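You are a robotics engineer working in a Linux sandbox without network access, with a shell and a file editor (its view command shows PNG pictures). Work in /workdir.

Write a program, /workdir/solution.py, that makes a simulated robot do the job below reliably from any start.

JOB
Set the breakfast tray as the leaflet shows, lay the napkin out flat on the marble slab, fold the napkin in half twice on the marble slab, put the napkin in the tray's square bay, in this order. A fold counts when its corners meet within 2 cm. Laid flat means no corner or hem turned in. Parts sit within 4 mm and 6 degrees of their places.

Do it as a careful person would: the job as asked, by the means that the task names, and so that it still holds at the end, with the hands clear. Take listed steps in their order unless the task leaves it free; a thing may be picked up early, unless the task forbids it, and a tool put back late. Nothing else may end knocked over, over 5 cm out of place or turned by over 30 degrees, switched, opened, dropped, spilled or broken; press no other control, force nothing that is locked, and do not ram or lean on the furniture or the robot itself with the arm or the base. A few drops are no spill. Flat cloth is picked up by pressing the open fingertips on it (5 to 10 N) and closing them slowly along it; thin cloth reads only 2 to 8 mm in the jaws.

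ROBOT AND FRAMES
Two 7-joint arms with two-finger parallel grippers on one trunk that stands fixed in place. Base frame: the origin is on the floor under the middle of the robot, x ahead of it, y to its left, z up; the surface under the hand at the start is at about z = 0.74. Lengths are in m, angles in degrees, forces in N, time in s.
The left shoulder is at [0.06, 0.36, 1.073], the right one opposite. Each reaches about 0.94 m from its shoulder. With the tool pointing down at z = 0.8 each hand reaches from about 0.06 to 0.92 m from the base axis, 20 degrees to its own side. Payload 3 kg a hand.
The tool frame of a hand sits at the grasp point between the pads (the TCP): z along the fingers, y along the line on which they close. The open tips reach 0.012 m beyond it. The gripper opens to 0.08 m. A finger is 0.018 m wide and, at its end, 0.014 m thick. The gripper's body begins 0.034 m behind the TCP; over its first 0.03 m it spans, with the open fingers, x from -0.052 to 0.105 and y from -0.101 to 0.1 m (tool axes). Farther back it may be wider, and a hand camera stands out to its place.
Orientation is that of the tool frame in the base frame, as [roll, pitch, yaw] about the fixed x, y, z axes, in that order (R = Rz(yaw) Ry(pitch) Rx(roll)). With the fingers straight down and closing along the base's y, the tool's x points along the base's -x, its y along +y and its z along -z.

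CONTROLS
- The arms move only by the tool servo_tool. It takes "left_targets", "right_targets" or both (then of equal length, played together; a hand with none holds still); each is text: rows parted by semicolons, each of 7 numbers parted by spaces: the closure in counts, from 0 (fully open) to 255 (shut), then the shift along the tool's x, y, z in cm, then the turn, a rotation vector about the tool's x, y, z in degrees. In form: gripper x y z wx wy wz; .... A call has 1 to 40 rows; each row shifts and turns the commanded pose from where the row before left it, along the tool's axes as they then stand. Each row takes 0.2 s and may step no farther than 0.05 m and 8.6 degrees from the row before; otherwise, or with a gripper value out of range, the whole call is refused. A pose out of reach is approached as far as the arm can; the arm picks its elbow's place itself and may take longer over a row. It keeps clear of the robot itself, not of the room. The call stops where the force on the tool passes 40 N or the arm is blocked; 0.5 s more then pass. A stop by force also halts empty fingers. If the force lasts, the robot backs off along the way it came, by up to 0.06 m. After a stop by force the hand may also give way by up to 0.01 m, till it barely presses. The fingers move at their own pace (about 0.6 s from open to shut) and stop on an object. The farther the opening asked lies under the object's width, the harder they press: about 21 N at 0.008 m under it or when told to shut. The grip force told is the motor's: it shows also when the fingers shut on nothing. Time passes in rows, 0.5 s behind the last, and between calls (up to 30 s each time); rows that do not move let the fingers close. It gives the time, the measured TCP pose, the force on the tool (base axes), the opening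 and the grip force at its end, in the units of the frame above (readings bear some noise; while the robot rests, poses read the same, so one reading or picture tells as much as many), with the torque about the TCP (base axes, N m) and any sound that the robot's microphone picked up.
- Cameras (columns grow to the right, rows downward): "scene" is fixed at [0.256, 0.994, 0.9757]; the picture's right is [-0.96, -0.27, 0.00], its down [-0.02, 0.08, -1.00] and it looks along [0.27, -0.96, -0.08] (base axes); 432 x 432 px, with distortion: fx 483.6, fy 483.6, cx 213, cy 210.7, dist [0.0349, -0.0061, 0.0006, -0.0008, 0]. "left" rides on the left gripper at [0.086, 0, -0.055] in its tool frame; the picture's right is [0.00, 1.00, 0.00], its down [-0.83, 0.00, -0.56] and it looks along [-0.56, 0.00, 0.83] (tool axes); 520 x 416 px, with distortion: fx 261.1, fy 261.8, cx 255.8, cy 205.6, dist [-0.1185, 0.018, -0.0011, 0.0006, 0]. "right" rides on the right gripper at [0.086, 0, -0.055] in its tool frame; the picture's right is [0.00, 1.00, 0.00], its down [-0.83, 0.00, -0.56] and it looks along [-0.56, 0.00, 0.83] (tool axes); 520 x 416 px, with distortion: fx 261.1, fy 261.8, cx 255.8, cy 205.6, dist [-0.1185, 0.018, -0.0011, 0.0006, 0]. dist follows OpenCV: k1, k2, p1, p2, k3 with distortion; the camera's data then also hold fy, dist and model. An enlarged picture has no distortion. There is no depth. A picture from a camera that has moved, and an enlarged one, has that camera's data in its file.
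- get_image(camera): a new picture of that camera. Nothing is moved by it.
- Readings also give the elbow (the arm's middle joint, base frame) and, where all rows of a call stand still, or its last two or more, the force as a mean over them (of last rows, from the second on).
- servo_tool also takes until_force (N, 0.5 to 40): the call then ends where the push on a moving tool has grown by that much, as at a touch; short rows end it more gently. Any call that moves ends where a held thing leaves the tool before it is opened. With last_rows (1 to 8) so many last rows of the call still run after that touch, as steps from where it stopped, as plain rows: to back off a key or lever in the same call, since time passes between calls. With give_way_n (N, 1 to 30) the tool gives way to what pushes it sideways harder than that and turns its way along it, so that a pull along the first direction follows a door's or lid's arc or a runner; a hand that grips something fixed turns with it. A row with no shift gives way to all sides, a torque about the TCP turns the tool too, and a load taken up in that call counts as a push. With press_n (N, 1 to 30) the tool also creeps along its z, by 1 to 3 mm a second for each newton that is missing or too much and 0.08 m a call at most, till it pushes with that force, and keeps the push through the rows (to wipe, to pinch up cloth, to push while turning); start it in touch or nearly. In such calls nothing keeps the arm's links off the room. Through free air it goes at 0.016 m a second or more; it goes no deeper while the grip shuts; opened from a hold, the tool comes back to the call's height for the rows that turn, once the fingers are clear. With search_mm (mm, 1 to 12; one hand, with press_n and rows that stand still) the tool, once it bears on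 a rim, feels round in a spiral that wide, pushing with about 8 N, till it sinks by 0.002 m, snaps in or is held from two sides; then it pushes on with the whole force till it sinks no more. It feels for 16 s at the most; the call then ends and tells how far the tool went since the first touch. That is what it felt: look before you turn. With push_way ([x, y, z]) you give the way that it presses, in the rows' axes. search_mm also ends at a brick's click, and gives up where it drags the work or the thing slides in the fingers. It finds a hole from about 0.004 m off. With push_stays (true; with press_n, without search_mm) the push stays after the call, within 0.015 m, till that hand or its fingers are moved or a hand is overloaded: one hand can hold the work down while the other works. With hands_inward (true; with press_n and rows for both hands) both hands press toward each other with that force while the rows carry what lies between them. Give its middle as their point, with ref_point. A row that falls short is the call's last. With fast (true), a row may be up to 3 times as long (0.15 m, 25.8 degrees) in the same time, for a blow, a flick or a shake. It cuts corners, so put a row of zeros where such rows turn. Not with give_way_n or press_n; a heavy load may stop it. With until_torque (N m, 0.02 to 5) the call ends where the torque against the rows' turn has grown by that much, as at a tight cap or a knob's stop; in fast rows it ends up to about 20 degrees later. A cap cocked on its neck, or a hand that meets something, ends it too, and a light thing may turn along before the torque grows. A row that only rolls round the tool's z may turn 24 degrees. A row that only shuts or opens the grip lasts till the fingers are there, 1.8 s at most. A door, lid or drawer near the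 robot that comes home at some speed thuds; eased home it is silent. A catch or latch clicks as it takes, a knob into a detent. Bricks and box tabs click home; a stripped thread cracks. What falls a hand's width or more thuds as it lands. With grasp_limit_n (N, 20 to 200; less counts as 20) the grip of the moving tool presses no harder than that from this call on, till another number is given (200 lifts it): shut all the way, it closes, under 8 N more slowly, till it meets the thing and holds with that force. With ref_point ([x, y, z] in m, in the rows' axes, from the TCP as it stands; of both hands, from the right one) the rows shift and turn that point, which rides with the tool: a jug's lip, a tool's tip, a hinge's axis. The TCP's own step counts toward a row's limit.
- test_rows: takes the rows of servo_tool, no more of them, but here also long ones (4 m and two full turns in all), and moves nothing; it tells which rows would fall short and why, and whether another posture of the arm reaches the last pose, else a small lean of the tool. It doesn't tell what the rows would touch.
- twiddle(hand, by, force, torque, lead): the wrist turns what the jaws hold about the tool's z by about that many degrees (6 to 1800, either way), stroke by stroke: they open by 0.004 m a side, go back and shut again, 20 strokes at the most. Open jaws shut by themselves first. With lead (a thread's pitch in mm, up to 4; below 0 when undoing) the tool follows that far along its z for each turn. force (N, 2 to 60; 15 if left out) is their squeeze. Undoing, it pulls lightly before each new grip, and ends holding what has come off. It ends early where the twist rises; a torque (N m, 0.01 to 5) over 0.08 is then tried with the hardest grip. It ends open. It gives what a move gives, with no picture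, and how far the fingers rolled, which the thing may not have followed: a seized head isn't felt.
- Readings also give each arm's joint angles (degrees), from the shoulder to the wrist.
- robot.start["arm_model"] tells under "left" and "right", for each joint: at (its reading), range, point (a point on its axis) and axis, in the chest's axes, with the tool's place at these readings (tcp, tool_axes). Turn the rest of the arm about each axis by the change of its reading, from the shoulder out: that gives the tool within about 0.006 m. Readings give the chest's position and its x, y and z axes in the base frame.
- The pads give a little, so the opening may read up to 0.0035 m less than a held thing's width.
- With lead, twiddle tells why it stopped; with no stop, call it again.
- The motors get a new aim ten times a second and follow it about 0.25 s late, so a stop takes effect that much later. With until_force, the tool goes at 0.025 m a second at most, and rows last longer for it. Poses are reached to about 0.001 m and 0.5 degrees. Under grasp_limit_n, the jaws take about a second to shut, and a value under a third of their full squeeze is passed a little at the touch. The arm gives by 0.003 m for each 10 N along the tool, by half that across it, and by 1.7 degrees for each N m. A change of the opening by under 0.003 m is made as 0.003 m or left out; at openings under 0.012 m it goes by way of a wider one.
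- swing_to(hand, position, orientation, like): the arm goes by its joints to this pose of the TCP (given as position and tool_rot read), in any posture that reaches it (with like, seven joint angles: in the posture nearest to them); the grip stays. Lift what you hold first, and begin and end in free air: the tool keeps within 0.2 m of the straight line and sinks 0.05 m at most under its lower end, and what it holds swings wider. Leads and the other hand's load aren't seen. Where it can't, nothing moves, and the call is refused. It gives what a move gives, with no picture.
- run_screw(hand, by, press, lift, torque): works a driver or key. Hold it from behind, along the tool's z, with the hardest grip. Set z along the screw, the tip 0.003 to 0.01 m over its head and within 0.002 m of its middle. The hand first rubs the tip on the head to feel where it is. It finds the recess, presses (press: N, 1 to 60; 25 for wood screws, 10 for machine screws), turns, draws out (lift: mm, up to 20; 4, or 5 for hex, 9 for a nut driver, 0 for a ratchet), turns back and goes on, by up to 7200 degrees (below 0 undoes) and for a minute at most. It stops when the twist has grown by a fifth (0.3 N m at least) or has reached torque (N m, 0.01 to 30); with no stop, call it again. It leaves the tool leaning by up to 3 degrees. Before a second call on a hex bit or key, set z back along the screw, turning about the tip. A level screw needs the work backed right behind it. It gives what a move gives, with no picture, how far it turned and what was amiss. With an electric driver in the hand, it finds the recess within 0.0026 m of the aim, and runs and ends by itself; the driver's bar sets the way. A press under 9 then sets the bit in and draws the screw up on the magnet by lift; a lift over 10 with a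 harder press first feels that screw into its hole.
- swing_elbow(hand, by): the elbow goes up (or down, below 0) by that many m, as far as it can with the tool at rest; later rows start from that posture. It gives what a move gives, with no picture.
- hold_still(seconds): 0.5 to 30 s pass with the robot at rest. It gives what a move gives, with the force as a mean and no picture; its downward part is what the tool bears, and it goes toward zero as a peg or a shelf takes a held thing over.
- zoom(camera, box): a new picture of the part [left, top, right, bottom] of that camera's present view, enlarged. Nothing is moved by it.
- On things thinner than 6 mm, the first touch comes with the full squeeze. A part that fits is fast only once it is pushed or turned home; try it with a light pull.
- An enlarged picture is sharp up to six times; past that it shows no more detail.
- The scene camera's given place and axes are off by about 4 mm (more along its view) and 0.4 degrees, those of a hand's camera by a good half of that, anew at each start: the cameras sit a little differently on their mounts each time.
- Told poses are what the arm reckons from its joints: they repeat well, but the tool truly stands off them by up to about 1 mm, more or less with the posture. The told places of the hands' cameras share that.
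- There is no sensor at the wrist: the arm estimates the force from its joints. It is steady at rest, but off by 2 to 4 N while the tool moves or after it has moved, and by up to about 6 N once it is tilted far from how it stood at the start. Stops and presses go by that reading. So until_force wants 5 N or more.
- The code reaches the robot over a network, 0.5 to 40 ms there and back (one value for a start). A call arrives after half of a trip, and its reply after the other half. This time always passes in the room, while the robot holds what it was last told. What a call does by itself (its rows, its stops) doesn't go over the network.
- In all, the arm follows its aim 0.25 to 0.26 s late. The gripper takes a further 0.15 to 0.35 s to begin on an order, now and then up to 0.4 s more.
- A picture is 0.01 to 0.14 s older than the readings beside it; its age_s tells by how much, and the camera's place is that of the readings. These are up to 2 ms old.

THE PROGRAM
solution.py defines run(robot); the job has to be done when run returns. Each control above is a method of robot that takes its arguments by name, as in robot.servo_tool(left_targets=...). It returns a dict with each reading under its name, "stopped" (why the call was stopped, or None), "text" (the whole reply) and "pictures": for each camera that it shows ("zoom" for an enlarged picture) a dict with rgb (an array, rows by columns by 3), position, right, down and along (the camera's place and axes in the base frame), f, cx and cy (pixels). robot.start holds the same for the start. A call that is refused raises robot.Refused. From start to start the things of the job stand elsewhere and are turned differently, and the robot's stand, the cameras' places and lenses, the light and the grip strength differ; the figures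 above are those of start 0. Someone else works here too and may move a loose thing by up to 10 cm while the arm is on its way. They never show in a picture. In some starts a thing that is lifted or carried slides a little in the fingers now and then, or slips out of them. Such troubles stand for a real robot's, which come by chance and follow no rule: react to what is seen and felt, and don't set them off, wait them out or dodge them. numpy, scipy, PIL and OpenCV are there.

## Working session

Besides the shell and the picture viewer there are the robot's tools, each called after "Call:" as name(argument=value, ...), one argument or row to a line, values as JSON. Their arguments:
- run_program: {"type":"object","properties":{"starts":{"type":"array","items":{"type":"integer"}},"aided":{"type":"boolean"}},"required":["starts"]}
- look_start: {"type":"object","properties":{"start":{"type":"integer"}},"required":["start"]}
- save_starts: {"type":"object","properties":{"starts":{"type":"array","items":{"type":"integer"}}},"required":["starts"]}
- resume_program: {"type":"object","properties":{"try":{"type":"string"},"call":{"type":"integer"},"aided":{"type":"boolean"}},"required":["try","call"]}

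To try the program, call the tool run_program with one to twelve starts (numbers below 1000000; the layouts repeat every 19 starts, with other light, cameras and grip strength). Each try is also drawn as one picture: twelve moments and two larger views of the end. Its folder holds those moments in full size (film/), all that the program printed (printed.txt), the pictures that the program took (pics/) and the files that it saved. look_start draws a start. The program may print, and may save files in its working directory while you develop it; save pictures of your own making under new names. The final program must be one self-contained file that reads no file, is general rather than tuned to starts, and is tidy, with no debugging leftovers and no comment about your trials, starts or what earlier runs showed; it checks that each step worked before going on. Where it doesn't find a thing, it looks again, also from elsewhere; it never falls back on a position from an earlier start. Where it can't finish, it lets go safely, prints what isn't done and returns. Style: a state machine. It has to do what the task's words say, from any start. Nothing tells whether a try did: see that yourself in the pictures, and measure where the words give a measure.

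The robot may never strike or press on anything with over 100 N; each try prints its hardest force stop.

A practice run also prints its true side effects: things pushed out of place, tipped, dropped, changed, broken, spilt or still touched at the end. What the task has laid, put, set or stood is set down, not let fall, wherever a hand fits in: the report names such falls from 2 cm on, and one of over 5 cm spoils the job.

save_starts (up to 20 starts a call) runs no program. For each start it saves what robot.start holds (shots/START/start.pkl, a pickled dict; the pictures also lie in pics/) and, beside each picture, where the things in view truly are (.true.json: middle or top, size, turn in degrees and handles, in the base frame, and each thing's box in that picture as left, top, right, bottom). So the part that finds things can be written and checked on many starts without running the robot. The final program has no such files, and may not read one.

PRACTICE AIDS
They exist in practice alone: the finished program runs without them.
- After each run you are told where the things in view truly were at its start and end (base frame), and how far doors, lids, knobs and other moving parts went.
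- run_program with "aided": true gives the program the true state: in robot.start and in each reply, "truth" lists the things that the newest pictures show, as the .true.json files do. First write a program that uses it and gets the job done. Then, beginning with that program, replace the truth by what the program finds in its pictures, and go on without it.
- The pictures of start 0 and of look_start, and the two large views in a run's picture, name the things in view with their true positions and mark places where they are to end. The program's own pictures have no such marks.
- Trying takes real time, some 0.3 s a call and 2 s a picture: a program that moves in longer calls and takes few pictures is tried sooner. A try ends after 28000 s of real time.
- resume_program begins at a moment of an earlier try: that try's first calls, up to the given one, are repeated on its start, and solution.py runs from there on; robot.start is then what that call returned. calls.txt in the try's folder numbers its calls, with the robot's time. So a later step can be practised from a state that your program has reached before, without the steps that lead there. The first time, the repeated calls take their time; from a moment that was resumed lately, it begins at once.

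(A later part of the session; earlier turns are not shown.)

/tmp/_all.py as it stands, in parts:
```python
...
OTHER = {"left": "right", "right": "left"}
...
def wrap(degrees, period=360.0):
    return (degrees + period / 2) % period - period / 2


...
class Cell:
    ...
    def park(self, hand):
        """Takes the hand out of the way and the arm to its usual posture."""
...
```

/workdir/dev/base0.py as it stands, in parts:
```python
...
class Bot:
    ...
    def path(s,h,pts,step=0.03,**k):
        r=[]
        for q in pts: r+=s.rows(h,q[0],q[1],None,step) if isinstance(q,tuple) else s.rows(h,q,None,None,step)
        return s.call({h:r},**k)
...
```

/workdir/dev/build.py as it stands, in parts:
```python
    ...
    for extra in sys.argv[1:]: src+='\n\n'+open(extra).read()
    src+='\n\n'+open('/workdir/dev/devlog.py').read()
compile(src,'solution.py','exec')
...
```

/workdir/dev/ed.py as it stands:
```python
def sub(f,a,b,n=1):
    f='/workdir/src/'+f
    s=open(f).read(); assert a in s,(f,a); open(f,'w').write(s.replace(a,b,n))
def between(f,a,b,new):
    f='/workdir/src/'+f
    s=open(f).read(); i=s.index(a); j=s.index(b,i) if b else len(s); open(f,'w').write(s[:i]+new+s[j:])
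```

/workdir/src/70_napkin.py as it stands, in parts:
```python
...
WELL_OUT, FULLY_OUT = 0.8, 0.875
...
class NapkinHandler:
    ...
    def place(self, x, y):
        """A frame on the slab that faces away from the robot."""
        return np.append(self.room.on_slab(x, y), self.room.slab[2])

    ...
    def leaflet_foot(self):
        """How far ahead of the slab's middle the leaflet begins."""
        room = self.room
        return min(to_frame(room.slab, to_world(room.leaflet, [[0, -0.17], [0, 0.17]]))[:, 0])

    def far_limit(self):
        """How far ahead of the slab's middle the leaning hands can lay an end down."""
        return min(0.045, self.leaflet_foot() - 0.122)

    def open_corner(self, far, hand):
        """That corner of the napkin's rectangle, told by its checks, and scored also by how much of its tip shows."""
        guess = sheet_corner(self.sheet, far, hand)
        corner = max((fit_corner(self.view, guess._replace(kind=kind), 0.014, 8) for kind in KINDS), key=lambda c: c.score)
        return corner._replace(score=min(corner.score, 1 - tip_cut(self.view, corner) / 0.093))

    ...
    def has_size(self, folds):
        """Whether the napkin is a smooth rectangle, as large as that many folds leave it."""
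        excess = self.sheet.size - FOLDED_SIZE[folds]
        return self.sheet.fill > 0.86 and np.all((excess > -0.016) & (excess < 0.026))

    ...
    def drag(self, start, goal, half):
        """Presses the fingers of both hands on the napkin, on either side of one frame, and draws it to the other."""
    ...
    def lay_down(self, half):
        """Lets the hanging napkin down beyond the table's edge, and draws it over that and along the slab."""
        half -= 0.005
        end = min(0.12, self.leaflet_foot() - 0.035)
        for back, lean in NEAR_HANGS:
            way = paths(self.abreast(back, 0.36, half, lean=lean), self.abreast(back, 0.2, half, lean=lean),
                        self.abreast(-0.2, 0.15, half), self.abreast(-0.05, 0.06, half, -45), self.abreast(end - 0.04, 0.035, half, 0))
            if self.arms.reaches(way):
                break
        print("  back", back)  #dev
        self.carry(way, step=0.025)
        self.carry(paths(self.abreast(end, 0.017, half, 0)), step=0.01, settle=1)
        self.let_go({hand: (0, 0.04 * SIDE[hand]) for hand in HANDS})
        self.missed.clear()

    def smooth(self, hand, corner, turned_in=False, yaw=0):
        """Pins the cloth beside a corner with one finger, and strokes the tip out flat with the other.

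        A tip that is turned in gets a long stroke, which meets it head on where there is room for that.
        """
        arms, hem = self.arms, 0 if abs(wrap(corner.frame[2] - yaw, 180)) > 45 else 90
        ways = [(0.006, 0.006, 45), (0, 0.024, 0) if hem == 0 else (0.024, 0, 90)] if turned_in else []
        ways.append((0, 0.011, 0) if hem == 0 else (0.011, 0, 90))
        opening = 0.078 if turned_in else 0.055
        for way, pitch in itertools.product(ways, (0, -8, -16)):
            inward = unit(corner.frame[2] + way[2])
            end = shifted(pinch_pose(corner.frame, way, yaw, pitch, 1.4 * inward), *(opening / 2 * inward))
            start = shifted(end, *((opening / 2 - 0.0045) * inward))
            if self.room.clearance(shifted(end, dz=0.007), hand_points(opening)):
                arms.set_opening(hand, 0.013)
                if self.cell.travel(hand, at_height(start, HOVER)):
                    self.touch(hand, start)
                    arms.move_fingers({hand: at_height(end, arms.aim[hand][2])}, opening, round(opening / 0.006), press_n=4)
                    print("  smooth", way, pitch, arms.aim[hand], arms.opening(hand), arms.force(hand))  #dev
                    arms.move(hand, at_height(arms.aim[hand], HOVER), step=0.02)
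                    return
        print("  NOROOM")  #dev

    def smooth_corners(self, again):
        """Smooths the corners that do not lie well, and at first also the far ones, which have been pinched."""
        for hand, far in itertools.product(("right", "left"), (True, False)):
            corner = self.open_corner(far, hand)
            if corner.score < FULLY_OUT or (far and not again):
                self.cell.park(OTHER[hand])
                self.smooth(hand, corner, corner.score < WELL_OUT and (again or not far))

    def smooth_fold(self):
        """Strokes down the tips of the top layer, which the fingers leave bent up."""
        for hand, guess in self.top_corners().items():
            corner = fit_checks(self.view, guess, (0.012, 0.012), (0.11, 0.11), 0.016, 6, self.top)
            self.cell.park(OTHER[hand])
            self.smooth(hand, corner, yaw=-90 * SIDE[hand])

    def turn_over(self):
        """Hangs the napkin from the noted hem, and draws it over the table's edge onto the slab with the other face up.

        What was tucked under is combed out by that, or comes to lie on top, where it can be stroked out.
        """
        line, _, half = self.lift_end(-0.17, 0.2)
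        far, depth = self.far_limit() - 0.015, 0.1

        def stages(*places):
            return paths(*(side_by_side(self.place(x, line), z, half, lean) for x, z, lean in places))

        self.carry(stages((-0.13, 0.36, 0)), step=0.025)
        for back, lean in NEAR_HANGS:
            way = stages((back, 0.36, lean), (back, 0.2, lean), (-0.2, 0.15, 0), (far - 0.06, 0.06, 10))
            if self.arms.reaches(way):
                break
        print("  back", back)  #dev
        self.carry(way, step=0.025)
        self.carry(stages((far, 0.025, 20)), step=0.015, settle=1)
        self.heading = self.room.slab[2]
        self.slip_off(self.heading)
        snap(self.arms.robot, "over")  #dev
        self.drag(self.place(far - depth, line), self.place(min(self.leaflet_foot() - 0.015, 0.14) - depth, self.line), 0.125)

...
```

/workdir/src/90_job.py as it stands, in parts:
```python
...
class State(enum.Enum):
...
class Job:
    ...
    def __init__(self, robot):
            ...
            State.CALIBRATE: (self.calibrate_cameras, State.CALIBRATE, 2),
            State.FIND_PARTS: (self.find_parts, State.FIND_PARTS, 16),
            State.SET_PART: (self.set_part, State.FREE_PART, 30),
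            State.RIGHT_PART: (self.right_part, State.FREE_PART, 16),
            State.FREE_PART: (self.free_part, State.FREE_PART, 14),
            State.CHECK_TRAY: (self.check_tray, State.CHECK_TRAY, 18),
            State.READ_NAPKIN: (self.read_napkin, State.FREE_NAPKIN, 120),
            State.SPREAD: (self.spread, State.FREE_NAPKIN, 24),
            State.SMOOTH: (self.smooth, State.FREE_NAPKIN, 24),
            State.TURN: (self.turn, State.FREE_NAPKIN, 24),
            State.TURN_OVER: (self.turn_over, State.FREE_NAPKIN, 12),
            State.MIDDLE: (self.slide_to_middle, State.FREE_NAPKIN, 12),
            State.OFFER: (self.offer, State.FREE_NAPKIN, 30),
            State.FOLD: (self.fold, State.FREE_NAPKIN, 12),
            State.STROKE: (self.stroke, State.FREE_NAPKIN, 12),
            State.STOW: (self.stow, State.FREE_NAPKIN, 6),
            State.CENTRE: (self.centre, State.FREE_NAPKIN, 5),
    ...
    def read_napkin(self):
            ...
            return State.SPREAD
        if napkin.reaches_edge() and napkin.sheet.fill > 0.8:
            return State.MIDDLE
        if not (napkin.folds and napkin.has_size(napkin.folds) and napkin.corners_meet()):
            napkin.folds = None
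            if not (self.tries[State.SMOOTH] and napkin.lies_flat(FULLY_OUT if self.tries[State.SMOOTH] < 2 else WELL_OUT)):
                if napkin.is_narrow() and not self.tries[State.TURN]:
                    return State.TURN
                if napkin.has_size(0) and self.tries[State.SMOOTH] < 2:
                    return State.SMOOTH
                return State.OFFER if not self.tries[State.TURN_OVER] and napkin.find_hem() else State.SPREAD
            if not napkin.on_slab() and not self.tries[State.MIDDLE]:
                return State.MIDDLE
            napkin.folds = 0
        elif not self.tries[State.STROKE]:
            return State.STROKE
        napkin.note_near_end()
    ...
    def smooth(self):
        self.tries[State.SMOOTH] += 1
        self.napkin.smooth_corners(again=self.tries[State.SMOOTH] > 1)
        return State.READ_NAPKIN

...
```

View /workdir/view/a.png

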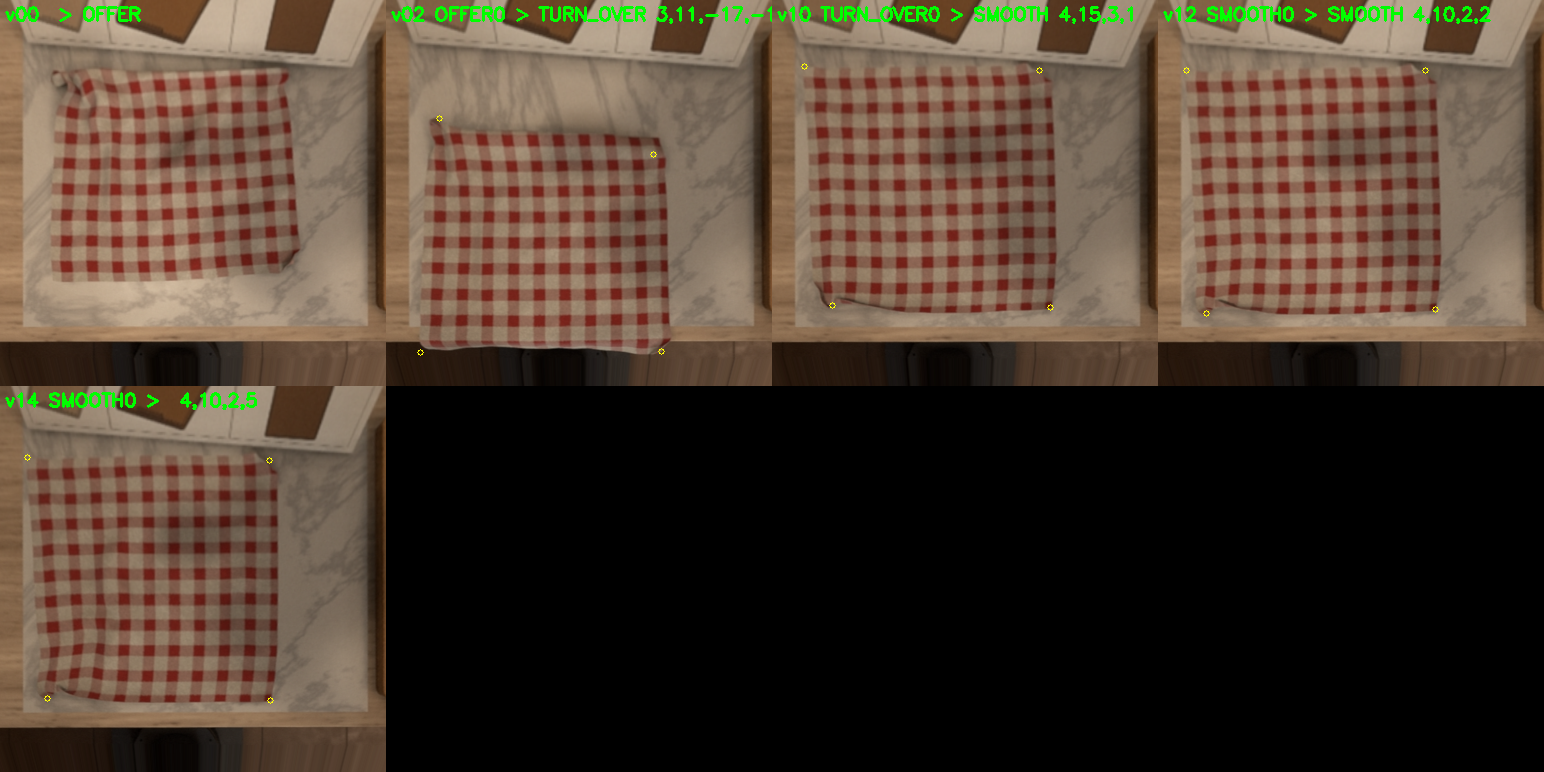

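```bash
cd /workdir; cat > /tmp/e.py <<'EOF'
import sys; sys.path.insert(0,'/workdir/dev')
from ed import *
between('70_napkin.py','    def smooth(self, hand','        for way, pitch in itertools.product(ways, (0, -8, -16)):','''    def smooth(self, hand, corner, head_on=False, opening=0.055, yaw=0):
        """Pins the cloth beside a corner with one finger, and strokes the tip out flat with the other.

        The stroke runs along a hem, or meets a tip that is turned in head on, where there is room for that.
        """
        arms, hem = self.arms, 0 if abs(wrap(corner.frame[2] - yaw, 180)) > 45 else 90
        ways = [(0.006, 0.006, 45), (0, 0.024, 0) if hem == 0 else (0.024, 0, 90)] if head_on else []
        ways.append((0, 0.011, 0) if hem == 0 else (0.011, 0, 90))
''')
between('70_napkin.py','    def smooth_corners(','    def smooth_fold','''    def smooth_corners(self, rounds):
        """Smooths the corners that do not lie well, and at first also the far ones, which have been held.

        Those that may be turned in get long strokes, from round to round head on and along the hem by turns.
        """
        for hand, far in itertools.product(("right", "left"), (True, False)):
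            corner = self.open_corner(far, hand)
            if corner.score < FULLY_OUT or (far and not rounds):
                turned_in = corner.score < WELL_OUT and (rounds or not far)
                self.cell.park(OTHER[hand])
                self.smooth(hand, corner, turned_in and rounds % 2 == far, 0.078 if turned_in else 0.055)

''')
sub('70_napkin.py','''        self.drag(self.place(far - depth, line), self.place(min(self.leaflet_foot() - 0.015, 0.14) - depth, self.line), 0.125)''',
'''        self.drag(self.place(far - 0.08, line), self.place(self.spread_end() - 0.08, self.line), 0.125)''')
sub('70_napkin.py','far, depth = self.far_limit() - 0.015, 0.1','far = self.far_limit() - 0.015')
sub('70_napkin.py','''        half -= 0.005
        end = min(0.12, self.leaflet_foot() - 0.035)
''','''        half, end = half - 0.005, self.spread_end()
''')
sub('70_napkin.py','''    def far_limit(self):''','''    def spread_end(self):
        """How far ahead of the slab's middle the hem is drawn by which the napkin is laid flat."""
        return min(0.12, self.leaflet_foot() - 0.035)

    def far_limit(self):''')
sub('90_job.py','''        self.tries[State.SMOOTH] += 1
        self.napkin.smooth_corners(again=self.tries[State.SMOOTH] > 1)
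''','''        self.napkin.smooth_corners(self.tries[State.SMOOTH])
        self.tries[State.SMOOTH] += 1
''')
sub('90_job.py','napkin.has_size(0) and self.tries[State.SMOOTH] < 2:','napkin.has_size(0) and self.tries[State.SMOOTH] < 3:')
sub('90_job.py','(self.smooth, State.FREE_NAPKIN, 24)','(self.smooth, State.FREE_NAPKIN, 40)')
EOF
python3 /tmp/e.py; grep -n DEV_CAP dev/devlog.py; sed -i 's/^DEV_CAP *= *1600/DEV_CAP = 1500/' dev/devlog.py; python3 dev/build.py; python3 dev/lint.py | tail
```

```text
7:DEV_CAP = globals().get("DEV_CAP", 1600)
2785 lines
undefined {'sweep', 'VARIANTS'}
unused {'turned', '_N', '__init__'}
attrs set()
```

Call:
run_program(
  starts=[312,313,314,315,316,317,318,319,341,342,344,346],
  aided=true,
)

```text
start 312: the program ran to its end; ended at 1387 s after 852 calls; force stops 0; side effects: none; picture: runs/062_start312/film.png
truly, at the start (base frame, m): blue coffee beaker middle [0.757, 0.23, 0.773], turned 67.0 degrees; small honey pot middle [0.475, 0.257, 0.766], turned -92.0 degrees; yellow egg cup middle [0.727, 0.346, 0.763], turned -162.0 degrees; boiled egg middle [0.647, 0.236, 0.767], turned 109.0 degrees; salt shaker middle [0.576, 0.249, 0.769], turned 47.0 degrees; pepper shaker middle [0.534, 0.413, 0.769], turned -35.0 degrees; green butter pot middle [0.467, 0.365, 0.754], turned -56.0 degrees; napkin middle [0.64, -0.015, 0.755], its own corners [[0.679, 0.011, 0.741], [0.732, -0.07, 0.762], [0.636, -0.119, 0.741], [0.548, 0.088, 0.741]], 36% lying open; marble slab top [0.645, -0.01, 0.74], turned 90.0 degrees; tray's square bay top [0.571, -0.356, 0.747], turned -90.0 degrees; wooden egg rest middle [0.61, 0.37, 0.749], turned -90.0 degrees; breakfast tray middle [0.638, -0.356, 0.756],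 turned -90.0 degrees; fat ball middle [0.505, 0.5, 0.781], turned -90.0 degrees; red feeder roof middle [0.675, 0.55, 0.78], turned 0.0 degrees; fat ball middle [0.505, 0.58, 0.781], turned -90.0 degrees; breakfast leaflet middle [0.93, 0.024, 0.873], turned -89.0 degrees
truly, at the end (base frame, m): blue coffee beaker middle [0.757, 0.23, 0.773], turned 67.0 degrees; small honey pot middle [0.475, 0.257, 0.766], turned -92.0 degrees; yellow egg cup middle [0.759, -0.355, 0.77], turned -159.0 degrees; boiled egg middle [0.76, -0.357, 0.802], turned 48.0 degrees; salt shaker middle [0.576, 0.249, 0.769], turned 47.0 degrees; pepper shaker middle [0.534, 0.413, 0.769], turned -35.0 degrees; green butter pot middle [0.467, 0.365, 0.754], turned -56.0 degrees; napkin middle [0.64, -0.015, 0.755], its own corners [[0.679, 0.011, 0.741], [0.732, -0.07, 0.762], [0.636, -0.119, 0.741], [0.548, 0.088, 0.741]], 36% lying open; marble slab top [0.645, -0.01, 0.74], turned 90.0 degrees; tray's square bay top [0.571, -0.356, 0.747], turned -90.0 degrees; fat ball middle [0.505, 0.58, 0.781], turned -90.0 degrees; fat ball middle [0.505, 0.5, 0.781], turned -90.0 degrees; slotted plant pot middle [0.505, -0.56, 0.771], turned -90.0 degrees; slotted plant pot middle [0.505, -0.643, 0.771], turned -90.0 degrees; level float middle [0.59, -0.555, 0.785], turned -90.0 degrees; slotted plant pot middle [0.505, -0.726, 0.771], turned -90.0 degrees

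start 313: the program ran to its end; ended at 1608 s after 1016 calls; force stops 4, the hardest at 40 N; side effects: none; picture: runs/062_start313/film.png
truly, at the start (base frame, m): blue coffee beaker middle [0.734, 0.238, 0.773], turned 49.0 degrees; small honey pot middle [0.581, 0.313, 0.766], turned -177.0 degrees; yellow egg cup middle [0.604, 0.179, 0.763], turned 91.0 degrees; boiled egg middle [0.411, 0.304, 0.767], turned 22.0 degrees; salt shaker middle [0.406, 0.202, 0.769], turned -167.0 degrees; pepper shaker middle [0.337, 0.308, 0.769], turned 6.0 degrees; green butter pot middle [0.339, 0.187, 0.754], turned -107.0 degrees; napkin middle [0.444, -0.107, 0.754], its own corners [[0.47, -0.066, 0.741], [0.533, -0.131, 0.742], [0.438, -0.238, 0.741], [0.295, -0.041, 0.741]], 40% lying open; marble slab top [0.495, -0.06, 0.74], turned 90.0 degrees; tray's square bay top [0.421, -0.406, 0.747], turned -90.0 degrees; breakfast tray middle [0.488, -0.406, 0.756], turned -90.0 degrees; wooden egg rest middle [0.46, 0.32, 0.749], turned -90.0 degrees; breakfast leaflet middle [0.764, -0.063, 0.873], turned -86.0 degrees; red feeder roof middle [0.525, 0.5, 0.78], turned 0.0 degrees; cork stopper middle [0.515, -0.603, 0.765], turned -90.0 degrees; level float middle [0.44, -0.605, 0.785], turned -90.0 degrees
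truly, at the end (base frame, m): small honey pot middle [0.626, -0.334, 0.773], turned -87.0 degrees; yellow egg cup middle [0.611, -0.406, 0.77], turned 76.0 degrees; salt shaker middle [0.555, -0.336, 0.776], turned 102.0 degrees; napkin middle [0.379, -0.017, 0.735], its own corners [[0.259, 0.145, 0.687], [0.263, -0.174, 0.685], [0.531, -0.166, 0.756], [0.535, 0.14, 0.75]], 85% lying open; marble slab top [0.495, -0.06, 0.74], turned 90.0 degrees; wooden egg rest middle [0.46, 0.32, 0.749], turned -90.0 degrees; breakfast tray middle [0.488, -0.406, 0.756], turned -90.0 degrees; breakfast leaflet middle [0.764, -0.063, 0.873], turned -86.0 degrees; red feeder roof middle [0.525, 0.5, 0.78], turned 0.0 degrees; fat ball middle [0.355, 0.53, 0.781], turned -90.0 degrees

start 314: the program ran to its end; ended at 972 s after 606 calls; force stops 0; side effects: none; picture: runs/062_start314/film.png
truly, at the start (base frame, m): blue coffee beaker middle [0.683, 0.288, 0.773], turned -123.0 degrees; small honey pot middle [0.837, 0.403, 0.766], turned -150.0 degrees; yellow egg cup middle [0.565, 0.287, 0.763], turned -112.0 degrees; boiled egg middle [0.578, 0.421, 0.772], turned -108.0 degrees; salt shaker middle [0.663, 0.413, 0.769], turned 47.0 degrees; pepper shaker middle [0.763, 0.352, 0.769], turned 172.0 degrees; green butter pot middle [0.411, 0.303, 0.754], turned -161.0 degrees; napkin middle [0.606, 0.014, 0.755], its own corners [[0.626, 0.041, 0.741], [0.688, -0.016, 0.741], [0.604, -0.111, 0.741], [0.472, 0.086, 0.741]], 37% lying open; marble slab top [0.595, 0.04, 0.74], turned 90.0 degrees; tray's square bay top [0.521, -0.306, 0.747], turned -90.0 degrees; breakfast tray middle [0.588, -0.306, 0.756], turned -90.0 degrees; wooden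 egg rest middle [0.578, 0.421, 0.749], turned -108.0 degrees; clear sight tube middle [0.685, -0.505, 0.774], turned -90.0 degrees; cork stopper middle [0.615, -0.503, 0.765], turned -90.0 degrees; breakfast leaflet middle [0.883, 0.041, 0.873], turned -90.0 degrees; level float middle [0.54, -0.505, 0.785], turned -90.0 degrees
truly, at the end (base frame, m): blue coffee beaker middle [0.727, -0.378, 0.78], turned 117.0 degrees; small honey pot middle [0.725, -0.233, 0.773], turned 120.0 degrees; yellow egg cup middle [0.711, -0.304, 0.77], turned -157.0 degrees; boiled egg middle [0.711, -0.304, 0.802], turned -138.0 degrees; salt shaker middle [0.655, -0.236, 0.776], turned -27.0 degrees; pepper shaker middle [0.655, -0.375, 0.776], turned 98.0 degrees; green butter pot middle [0.649, -0.305, 0.761], turned 116.0 degrees; napkin middle [0.519, -0.3, 0.75], its own corners [[0.447, -0.217, 0.753], [0.448, -0.219, 0.751], [0.442, -0.22, 0.751], [0.447, -0.221, 0.757]], 25% lying open; marble slab top [0.595, 0.04, 0.74], turned 90.0 degrees; tray's square bay top [0.521, -0.306, 0.747], turned -90.0 degrees; fat ball middle [0.455, 0.55, 0.781], turned -90.0 degrees; fat ball middle [0.455, 0.63, 0.781], turned -90.0 degrees; slotted plant pot middle [0.455, -0.593, 0.771], turned -90.0 degrees; slotted plant pot middle [0.455, -0.51, 0.771], turned -90.0 degrees; slotted plant pot middle [0.455, -0.676, 0.771], turned -90.0 degrees; fat ball middle [0.455, 0.71, 0.781], turned -90.0 degrees

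start 315: the program ran to its end; ended at 1635 s after 952 calls; force stops 0; side effects: none; picture: runs/062_start315/film.png
truly, at the start (base frame, m): blue coffee beaker middle [0.659, 0.195, 0.773], turned -113.0 degrees; small honey pot middle [0.793, 0.238, 0.766], turned 173.0 degrees; yellow egg cup middle [0.545, 0.133, 0.763], turned 20.0 degrees; boiled egg middle [0.455, 0.139, 0.767], turned -95.0 degrees; salt shaker middle [0.344, 0.288, 0.769], turned -51.0 degrees; pepper shaker middle [0.437, 0.239, 0.769], turned -164.0 degrees; green butter pot middle [0.372, 0.204, 0.754], turned -31.0 degrees; napkin middle [0.489, -0.18, 0.757], its own corners [[0.507, -0.142, 0.741], [0.588, -0.186, 0.768], [0.512, -0.279, 0.741], [0.342, -0.117, 0.741]], 36% lying open; marble slab top [0.545, -0.11, 0.74], turned 90.0 degrees; tray's square bay top [0.471, -0.456, 0.747], turned -90.0 degrees; breakfast tray middle [0.538, -0.456, 0.756], turned -90.0 degrees; wooden egg rest middle [0.51, 0.27, 0.749], turned -90.0 degrees; fat ball middle [0.405, 0.4, 0.781], turned -90.0 degrees; red feeder roof middle [0.575, 0.45, 0.78], turned 0.0 degrees; breakfast leaflet middle [0.834, -0.031, 0.873], turned -91.0 degrees; level float middle [0.49, -0.655, 0.785], turned -90.0 degrees
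truly, at the end (base frame, m): blue coffee beaker middle [0.677, -0.529, 0.78], turned 157.0 degrees; small honey pot middle [0.676, -0.383, 0.773], turned -156.0 degrees; yellow egg cup middle [0.659, -0.457, 0.77], turned -40.0 degrees; boiled egg middle [0.659, -0.457, 0.802], turned -156.0 degrees; salt shaker middle [0.604, -0.387, 0.776], turned -156.0 degrees; pepper shaker middle [0.606, -0.526, 0.776], turned 136.0 degrees; green butter pot middle [0.601, -0.456, 0.761], turned -105.0 degrees; napkin middle [0.555, -0.104, 0.742], its own corners [[0.415, -0.285, 0.745], [0.67, -0.232, 0.741], [0.695, 0.074, 0.741], [0.399, 0.032, 0.76]], 92% lying open; marble slab top [0.545, -0.11, 0.74], turned 90.0 degrees; tray's square bay top [0.471, -0.456, 0.747], turned -90.0 degrees; breakfast leaflet middle [0.834, -0.031, 0.873], turned -91.0 degrees; breakfast tray middle [0.538, -0.456, 0.756], turned -90.0 degrees; wooden egg rest middle [0.51, 0.27, 0.749], turned -90.0 degrees; red feeder roof middle [0.575, 0.45, 0.78], turned 0.0 degrees; clear sight tube middle [0.635, -0.655, 0.774], turned -90.0 degrees; cork stopper middle [0.565, -0.653, 0.765], turned -90.0 degrees

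start 316: the program ran to its end; ended at 1455 s after 813 calls; force stops 0; side effects: none; picture: runs/062_start316/film.png
truly, at the start (base frame, m): blue coffee beaker middle [0.719, 0.211, 0.773], turned -146.0 degrees; small honey pot middle [0.83, 0.221, 0.766], turned 34.0 degrees; yellow egg cup middle [0.75, 0.333, 0.763], turned -42.0 degrees; boiled egg middle [0.627, 0.196, 0.767], turned -132.0 degrees; salt shaker middle [0.554, 0.193, 0.769], turned -176.0 degrees; pepper shaker middle [0.527, 0.251, 0.769], turned -90.0 degrees; green butter pot middle [0.442, 0.302, 0.754], turned 92.0 degrees; napkin middle [0.588, -0.06, 0.755], its own corners [[0.611, -0.02, 0.741], [0.678, -0.07, 0.741], [0.615, -0.14, 0.741], [0.462, 0.007, 0.741]], 36% lying open; marble slab top [0.645, -0.06, 0.74], turned 90.0 degrees; tray's square bay top [0.571, -0.406, 0.747], turned -90.0 degrees; wooden egg rest middle [0.61, 0.32, 0.749], turned -90.0 degrees; fat ball middle [0.505, 0.45, 0.781], turned -90.0 degrees; breakfast tray middle [0.638, -0.406, 0.756], turned -90.0 degrees; red feeder roof middle [0.675, 0.5, 0.78], turned 0.0 degrees; fat ball middle [0.505, 0.53, 0.781], turned -90.0 degrees; level float middle [0.59, -0.605, 0.785], turned -90.0 degrees
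truly, at the end (base frame, m): blue coffee beaker middle [0.777, -0.478, 0.78], turned 63.0 degrees; small honey pot middle [0.775, -0.333, 0.773], turned 33.0 degrees; yellow egg cup middle [0.761, -0.406, 0.77], turned 152.0 degrees; boiled egg middle [0.761, -0.405, 0.802], turned -147.0 degrees; salt shaker middle [0.705, -0.336, 0.776], turned 94.0 degrees; pepper shaker middle [0.705, -0.475, 0.776], turned -152.0 degrees; green butter pot middle [0.702, -0.406, 0.761], turned 53.0 degrees; napkin middle [0.57, -0.4, 0.75], its own corners [[0.493, -0.331, 0.768], [0.491, -0.319, 0.753], [0.493, -0.32, 0.749], [0.501, -0.319, 0.751]], 25% lying open; marble slab top [0.645, -0.06, 0.74], turned 90.0 degrees; tray's square bay top [0.571, -0.406, 0.747], turned -90.0 degrees; fat ball middle [0.505, 0.53, 0.781], turned -90.0 degrees; fat ball middle [0.505, 0.61, 0.781], turned -90.0 degrees; slotted plant pot middle [0.505, -0.61, 0.771], turned -90.0 degrees; fat ball middle [0.505, 0.45, 0.781], turned -90.0 degrees; slotted plant pot middle [0.505, -0.693, 0.771], turned -90.0 degrees; level float middle [0.59, -0.605, 0.785], turned -90.0 degrees

start 317: the program ran to its end; ended at 1600 s after 868 calls; force stops 0; side effects: none; picture: runs/062_start317/film.png
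truly, at the start (base frame, m): blue coffee beaker middle [0.455, 0.23, 0.773], turned 37.0 degrees; small honey pot middle [0.634, 0.225, 0.766], turned 140.0 degrees; yellow egg cup middle [0.715, 0.355, 0.763], turned -48.0 degrees; boiled egg middle [0.717, 0.281, 0.767], turned -85.0 degrees; salt shaker middle [0.364, 0.322, 0.769], turned -137.0 degrees; pepper shaker middle [0.538, 0.195, 0.769], turned -79.0 degrees; green butter pot middle [0.547, 0.247, 0.754], turned -87.0 degrees; napkin middle [0.476, -0.088, 0.756], its own corners [[0.509, -0.056, 0.741], [0.575, -0.097, 0.741], [0.463, -0.225, 0.741], [0.383, 0.0, 0.741]], 35% lying open; marble slab top [0.545, -0.06, 0.74], turned 90.0 degrees; tray's square bay top [0.471, -0.406, 0.747], turned -90.0 degrees; wooden egg rest middle [0.51, 0.32, 0.749], turned -90.0 degrees; breakfast tray middle [0.538, -0.406, 0.756], turned -90.0 degrees; breakfast leaflet middle [0.811, -0.051, 0.873], turned -90.0 degrees; red feeder roof middle [0.575, 0.5, 0.78], turned 0.0 degrees; fat ball middle [0.405, 0.45, 0.781], turned -90.0 degrees
truly, at the end (base frame, m): blue coffee beaker middle [0.677, -0.479, 0.78], turned -68.0 degrees; small honey pot middle [0.677, -0.334, 0.773], turned 154.0 degrees; yellow egg cup middle [0.661, -0.407, 0.77], turned 148.0 degrees; boiled egg middle [0.661, -0.407, 0.802], turned -145.0 degrees; salt shaker middle [0.605, -0.337, 0.776], turned 133.0 degrees; pepper shaker middle [0.606, -0.476, 0.776], turned -129.0 degrees; green butter pot middle [0.599, -0.405, 0.761], turned -6.0 degrees; napkin middle [0.519, -0.02, 0.741], its own corners [[0.677, 0.148, 0.741], [0.674, -0.161, 0.741], [0.362, -0.186, 0.742], [0.361, 0.128, 0.75]], 98% lying open; marble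 slab top [0.545, -0.06, 0.74], turned 90.0 degrees; tray's square bay top [0.471, -0.406, 0.747], turned -90.0 degrees; fat ball middle [0.405, 0.53, 0.781], turned -90.0 degrees; fat ball middle [0.405, 0.61, 0.781], turned -90.0 degrees; fat ball middle [0.405, 0.45, 0.781], turned -90.0 degrees; short roof peg middle [0.4, 0.697, 0.767], turned -90.0 degrees; short roof peg middle [0.445, 0.697, 0.767], turned -90.0 degrees; red feeder roof middle [0.575, 0.5, 0.78], turned 0.0 degrees

start 318: the program ran to its end; ended at 937 s after 583 calls; force stops 0; side effects: none; picture: runs/062_start318/film.png
truly, at the start (base frame, m): blue coffee beaker middle [0.377, 0.318, 0.773], turned 169.0 degrees; small honey pot middle [0.515, 0.179, 0.766], turned 90.0 degrees; yellow egg cup middle [0.602, 0.244, 0.763], turned -98.0 degrees; boiled egg middle [0.398, 0.233, 0.767], turned -148.0 degrees; salt shaker middle [0.496, 0.252, 0.769], turned -28.0 degrees; pepper shaker middle [0.653, 0.354, 0.769], turned -22.0 degrees; green butter pot middle [0.453, 0.33, 0.754], turned 93.0 degrees; napkin middle [0.494, -0.045, 0.753], its own corners [[0.527, -0.013, 0.741], [0.595, -0.073, 0.741], [0.525, -0.192, 0.741], [0.347, 0.01, 0.741]], 38% lying open; marble slab top [0.545, -0.06, 0.74], turned 90.0 degrees; tray's square bay top [0.471, -0.406, 0.747], turned -90.0 degrees; wooden egg rest middle [0.51, 0.32, 0.749], turned -90.0 degrees; breakfast tray middle [0.538, -0.406, 0.756], turned -90.0 degrees; breakfast leaflet middle [0.814, 0.033, 0.873], turned -85.0 degrees; fat ball middle [0.405, 0.45, 0.781], turned -90.0 degrees; red feeder roof middle [0.575, 0.5, 0.78], turned 0.0 degrees
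truly, at the end (base frame, m): blue coffee beaker middle [0.677, -0.478, 0.78], turned 64.0 degrees; small honey pot middle [0.676, -0.335, 0.773], turned 107.0 degrees; yellow egg cup middle [0.66, -0.406, 0.77], turned -143.0 degrees; boiled egg middle [0.661, -0.406, 0.802], turned 153.0 degrees; salt shaker middle [0.606, -0.336, 0.776], turned -118.0 degrees; pepper shaker middle [0.605, -0.475, 0.776], turned -22.0 degrees; green butter pot middle [0.6, -0.406, 0.761], turned 33.0 degrees; napkin middle [0.468, -0.401, 0.75], its own corners [[0.392, -0.32, 0.751], [0.397, -0.321, 0.749], [0.397, -0.323, 0.749], [0.39, -0.323, 0.751]], 26% lying open; marble slab top [0.545, -0.06, 0.74], turned 90.0 degrees; tray's square bay top [0.471, -0.406, 0.747], turned -90.0 degrees; fat ball middle [0.405, 0.53, 0.781], turned -90.0 degrees; fat ball middle [0.405, 0.61, 0.781], turned -90.0 degrees; slotted plant pot middle [0.405, -0.61, 0.771], turned -90.0 degrees; fat ball middle [0.405, 0.45, 0.781], turned -90.0 degrees; level float middle [0.49, -0.605, 0.785], turned -90.0 degrees; slotted plant pot middle [0.405, -0.693, 0.771], turned -90.0 degrees

start 319: the program ran to its end; ended at 273 s after 184 calls; force stops 0; side effects: none; picture: runs/062_start319/film.png
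truly, at the start (base frame, m): blue coffee beaker middle [0.66, 0.289, 0.773], turned -142.0 degrees; small honey pot middle [0.759, 0.391, 0.766], turned 10.0 degrees; yellow egg cup middle [0.574, 0.338, 0.763], turned -82.0 degrees; boiled egg middle [0.626, 0.429, 0.767], turned 114.0 degrees; salt shaker middle [0.39, 0.299, 0.769], turned 6.0 degrees; pepper shaker middle [0.396, 0.397, 0.769], turned -24.0 degrees; green butter pot middle [0.471, 0.315, 0.754], turned -175.0 degrees; napkin middle [0.533, 0.043, 0.756], its own corners [[0.548, 0.08, 0.741], [0.623, 0.043, 0.746], [0.57, -0.077, 0.741], [0.401, 0.103, 0.742]], 35% lying open; marble slab top [0.545, 0.04, 0.74], turned 90.0 degrees; tray's square bay top [0.471, -0.306, 0.747], turned -90.0 degrees; wooden egg rest middle [0.51, 0.42, 0.749], turned -90.0 degrees; breakfast tray middle [0.538, -0.306, 0.756], turned -90.0 degrees; fat ball middle [0.405, 0.55, 0.781], turned -90.0 degrees; breakfast leaflet middle [0.821, 0.035, 0.873], turned -88.0 degrees; red feeder roof middle [0.575, 0.6, 0.78], turned 0.0 degrees; fat ball middle [0.405, 0.63, 0.781], turned -90.0 degrees
truly, at the end (base frame, m): blue coffee beaker middle [0.66, 0.289, 0.773], turned -142.0 degrees; small honey pot middle [0.759, 0.391, 0.766], turned 10.0 degrees; yellow egg cup middle [0.66, -0.305, 0.77], turned -158.0 degrees; boiled egg middle [0.361, -0.106, 0.76], turned 78.0 degrees; salt shaker middle [0.39, 0.299, 0.769], turned 6.0 degrees; pepper shaker middle [0.396, 0.397, 0.769], turned -24.0 degrees; green butter pot middle [0.471, 0.315, 0.754], turned -175.0 degrees; napkin middle [0.533, 0.043, 0.756], its own corners [[0.548, 0.08, 0.741], [0.623, 0.043, 0.746], [0.57, -0.077, 0.741], [0.401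, 0.103, 0.742]], 35% lying open; marble slab top [0.545, 0.04, 0.74], turned 90.0 degrees; tray's square bay top [0.471, -0.306, 0.747], turned -90.0 degrees; fat ball middle [0.405, 0.55, 0.781], turned -90.0 degrees; slotted plant pot middle [0.405, -0.593, 0.771], turned -90.0 degrees; fat ball middle [0.405, 0.63, 0.781], turned -90.0 degrees; slotted plant pot middle [0.405, -0.51, 0.771], turned -90.0 degrees; level float middle [0.49, -0.505, 0.785], turned -90.0 degrees; slotted plant pot middle [0.405, -0.676, 0.771], turned -90.0 degrees

start 341: the program ran to its end; ended at 1411 s after 900 calls; force stops 0; side effects: breakfast butter broken; picture: runs/062_start341/film.png
truly, at the start (base frame, m): blue coffee beaker middle [0.81, 0.336, 0.773], turned -60.0 degrees; small honey pot middle [0.698, 0.419, 0.766], turned 13.0 degrees; yellow egg cup middle [0.609, 0.336, 0.763], turned -156.0 degrees; boiled egg middle [0.48, 0.309, 0.767], turned -82.0 degrees; salt shaker middle [0.486, 0.374, 0.769], turned -62.0 degrees; pepper shaker middle [0.541, 0.292, 0.769], turned -85.0 degrees; green butter pot middle [0.466, 0.456, 0.754], turned -93.0 degrees; napkin middle [0.575, 0.027, 0.756], its own corners [[0.606, 0.074, 0.741], [0.681, 0.019, 0.746], [0.603, -0.067, 0.741], [0.444, 0.108, 0.742]], 35% lying open; marble slab top [0.595, 0.04, 0.74], turned 90.0 degrees; tray's square bay top [0.521, -0.306, 0.747], turned -90.0 degrees; wooden egg rest middle [0.56, 0.42, 0.749], turned -90.0 degrees; fat ball middle [0.455, 0.55, 0.781], turned -90.0 degrees; breakfast tray middle [0.588, -0.306, 0.756], turned -90.0 degrees; fat ball middle [0.455, 0.63, 0.781], turned -90.0 degrees; red feeder roof middle [0.625, 0.6,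 0.78], turned 0.0 degrees; breakfast leaflet middle [0.83, 0.056, 0.873], turned -94.0 degrees
truly, at the end (base frame, m): blue coffee beaker middle [0.726, -0.378, 0.78], turned 164.0 degrees; small honey pot middle [0.725, -0.233, 0.773], turned -33.0 degrees; yellow egg cup middle [0.71, -0.305, 0.77], turned 114.0 degrees; boiled egg middle [0.71, -0.305, 0.802], turned -172.0 degrees; salt shaker middle [0.486, 0.374, 0.769], turned -62.0 degrees; pepper shaker middle [0.541, 0.292, 0.769], turned -85.0 degrees; green butter pot middle [-8.7, 5.733, -59.997], turned -157.0 degrees; napkin middle [0.575, 0.026, 0.756], its own corners [[0.606, 0.074, 0.741], [0.681, 0.019, 0.746], [0.603, -0.067, 0.741], [0.442, 0.105, 0.741]], 35% lying open; marble slab top [0.595, 0.04, 0.74], turned 90.0 degrees; tray's square bay top [0.521, -0.306, 0.747], turned -90.0 degrees; slotted plant pot middle [0.455, -0.593, 0.771], turned -90.0 degrees; slotted plant pot middle [0.455, -0.51, 0.771], turned -90.0 degrees; slotted plant pot middle [0.455, -0.676, 0.771], turned -90.0 degrees; level float middle [0.54, -0.505, 0.785], turned -90.0 degrees; parsley seedling middle [0.455, -0.753, 0.787], turned -90.0 degrees; red feeder roof middle [0.625, 0.6, 0.78], turned 0.0 degrees

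start 342: the program ran to its end; ended at 1601 s after 878 calls; force stops 0; side effects: none; picture: runs/062_start342/film.png
truly, at the start (base frame, m): blue coffee beaker middle [0.46, 0.215, 0.773], turned 96.0 degrees; small honey pot middle [0.704, 0.304, 0.766], turned 170.0 degrees; yellow egg cup middle [0.799, 0.211, 0.763], turned -121.0 degrees; boiled egg middle [0.585, 0.213, 0.767], turned -59.0 degrees; salt shaker middle [0.571, 0.343, 0.769], turned -16.0 degrees; pepper shaker middle [0.379, 0.354, 0.769], turned -150.0 degrees; green butter pot middle [0.323, 0.207, 0.754], turned -157.0 degrees; napkin middle [0.409, -0.063, 0.755], its own corners [[0.443, -0.031, 0.741], [0.498, -0.092, 0.759], [0.437, -0.183, 0.741], [0.303, 0.031, 0.743]], 33% lying open; marble slab top [0.495, -0.06, 0.74], turned 90.0 degrees; tray's square bay top [0.421, -0.406, 0.747], turned -90.0 degrees; breakfast tray middle [0.488, -0.406, 0.756], turned -90.0 degrees; breakfast leaflet middle [0.738, -0.061, 0.873], turned -94.0 degrees; wooden egg rest middle [0.46, 0.32, 0.749], turned -90.0 degrees; red feeder roof middle [0.525, 0.5, 0.78], turned 0.0 degrees; fat ball middle [0.355, 0.45, 0.781], turned -90.0 degrees
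truly, at the end (base frame, m): small honey pot middle [0.625, -0.333, 0.773], turned -169.0 degrees; salt shaker middle [0.555, -0.335, 0.776], turned -46.0 degrees; napkin middle [0.413, -0.017, 0.742], its own corners [[0.254, -0.164, 0.736], [0.569, -0.171, 0.744], [0.575, 0.138, 0.741], [0.256, 0.143, 0.748]], 97% lying open; marble slab top [0.495, -0.06, 0.74], turned 90.0 degrees; tray's square bay top [0.421, -0.406, 0.747], turned -90.0 degrees; fat ball middle [0.355, 0.45, 0.781], turned -90.0 degrees; breakfast tray middle [0.488, -0.406, 0.756], turned -90.0 degrees; fat ball middle [0.355, 0.53, 0.781], turned -90.0 degrees; breakfast leaflet middle [0.738, -0.061, 0.873], turned -94.0 degrees; red feeder roof middle [0.525, 0.5, 0.78], turned 0.0 degrees

start 344: the program ran to its end; ended at 1323 s after 786 calls; force stops 0; side effects: none; picture: runs/062_start344/film.png
truly, at the start (base frame, m): blue coffee beaker middle [0.672, 0.186, 0.773], turned 3.0 degrees; small honey pot middle [0.627, 0.346, 0.766], turned 31.0 degrees; yellow egg cup middle [0.807, 0.224, 0.763], turned 154.0 degrees; boiled egg middle [0.515, 0.178, 0.767], turned 150.0 degrees; salt shaker middle [0.61, 0.202, 0.769], turned -177.0 degrees; pepper shaker middle [0.435, 0.189, 0.769], turned -88.0 degrees; green butter pot middle [0.377, 0.278, 0.754], turned 22.0 degrees; napkin middle [0.513, -0.109, 0.757], its own corners [[0.552, -0.064, 0.741], [0.596, -0.12, 0.759], [0.563, -0.176, 0.749], [0.392, -0.033, 0.741]], 31% lying open; marble slab top [0.545, -0.06, 0.74], turned 90.0 degrees; tray's square bay top [0.471, -0.406, 0.747], turned -90.0 degrees; breakfast tray middle [0.538, -0.406, 0.756], turned -90.0 degrees; wooden egg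 rest middle [0.51, 0.32, 0.749], turned -90.0 degrees; breakfast leaflet middle [0.826, -0.055, 0.873], turned -89.0 degrees; fat ball middle [0.405, 0.45, 0.781], turned -90.0 degrees; clear sight tube middle [0.635, -0.605, 0.774], turned -90.0 degrees; cork stopper middle [0.565, -0.603, 0.765], turned -90.0 degrees
truly, at the end (base frame, m): blue coffee beaker middle [0.677, -0.478, 0.78], turned -57.0 degrees; small honey pot middle [0.676, -0.332, 0.773], turned 111.0 degrees; yellow egg cup middle [0.661, -0.405, 0.77], turned 123.0 degrees; boiled egg middle [0.661, -0.405, 0.802], turned 134.0 degrees; salt shaker middle [0.605, -0.336, 0.776], turned 108.0 degrees; pepper shaker middle [0.606, -0.476, 0.776], turned -154.0 degrees; green butter pot middle [0.601, -0.406, 0.761], turned -70.0 degrees; napkin middle [0.469, -0.4, 0.75], its own corners [[0.395, -0.318, 0.749], [0.395, -0.321, 0.751], [0.39, -0.324, 0.748], [0.394, -0.325, 0.75]], 26% lying open; marble slab top [0.545, -0.06, 0.74], turned 90.0 degrees; tray's square bay top [0.471, -0.406, 0.747], turned -90.0 degrees; fat ball middle [0.405, 0.53, 0.781], turned -90.0 degrees; fat ball middle [0.405, 0.61, 0.781], turned -90.0 degrees; slotted plant pot middle [0.405, -0.61, 0.771], turned -90.0 degrees; fat ball middle [0.405, 0.45, 0.781], turned -90.0 degrees; level float middle [0.49, -0.605, 0.785], turned -90.0 degrees; slotted plant pot middle [0.405, -0.693, 0.771], turned -90.0 degrees

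start 346: the program ran to its end; ended at 959 s after 595 calls; force stops 0; side effects: none; picture: runs/062_start346/film.png
truly, at the start (base frame, m): blue coffee beaker middle [0.742, 0.414, 0.773], turned -73.0 degrees; small honey pot middle [0.644, 0.435, 0.766], turned 94.0 degrees; yellow egg cup middle [0.421, 0.345, 0.763], turned 30.0 degrees; boiled egg middle [0.739, 0.501, 0.767], turned 53.0 degrees; salt shaker middle [0.387, 0.495, 0.769], turned -3.0 degrees; pepper shaker middle [0.602, 0.37, 0.769], turned 33.0 degrees; green butter pot middle [0.365, 0.44, 0.754], turned 70.0 degrees; napkin middle [0.522, 0.062, 0.757], its own corners [[0.542, 0.096, 0.741], [0.621, 0.05, 0.767], [0.554, -0.043, 0.741], [0.385, 0.116, 0.741]], 37% lying open; marble slab top [0.545, 0.09, 0.74], turned 90.0 degrees; tray's square bay top [0.471, -0.256, 0.747], turned -90.0 degrees; wooden egg rest middle [0.51, 0.47, 0.749], turned -90.0 degrees; fat ball middle [0.405, 0.6, 0.781], turned -90.0 degrees; red feeder roof middle [0.575, 0.65, 0.78], turned 0.0 degrees; fat ball middle [0.405, 0.68, 0.781], turned -90.0 degrees; fat ball middle [0.405, 0.76, 0.781], turned -90.0 degrees; breakfast tray middle [0.538, -0.256, 0.756], turned -90.0 degrees
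truly, at the end (base frame, m): blue coffee beaker middle [0.675, -0.329, 0.78], turned 121.0 degrees; small honey pot middle [0.677, -0.183, 0.773], turned 49.0 degrees; yellow egg cup middle [0.661, -0.257, 0.77], turned 1.0 degrees; boiled egg middle [0.661, -0.257, 0.802], turned -142.0 degrees; salt shaker middle [0.605, -0.186, 0.776], turned -48.0 degrees; pepper shaker middle [0.605, -0.326, 0.776], turned -42.0 degrees; green butter pot middle [0.599, -0.256, 0.761], turned 55.0 degrees; napkin middle [0.465, -0.26, 0.75], its own corners [[0.389, -0.173, 0.748], [0.389, -0.186, 0.748], [0.39, -0.184, 0.748], [0.385, -0.182, 0.748]], 26% lying open; marble slab top [0.545, 0.09, 0.74], turned 90.0 degrees; tray's square bay top [0.471, -0.256, 0.747], turned -90.0 degrees; fat ball middle [0.405, 0.6, 0.781], turned -90.0 degrees; slotted plant pot middle [0.405, -0.543, 0.771], turned -90.0 degrees; slotted plant pot middle [0.405, -0.626, 0.771], turned -90.0 degrees; fat ball middle [0.405, 0.68, 0.781], turned -90.0 degrees; slotted plant pot middle [0.405, -0.46, 0.771], turned -90.0 degrees; parsley seedling middle [0.405, -0.703, 0.787], turned -90.0 degrees
```

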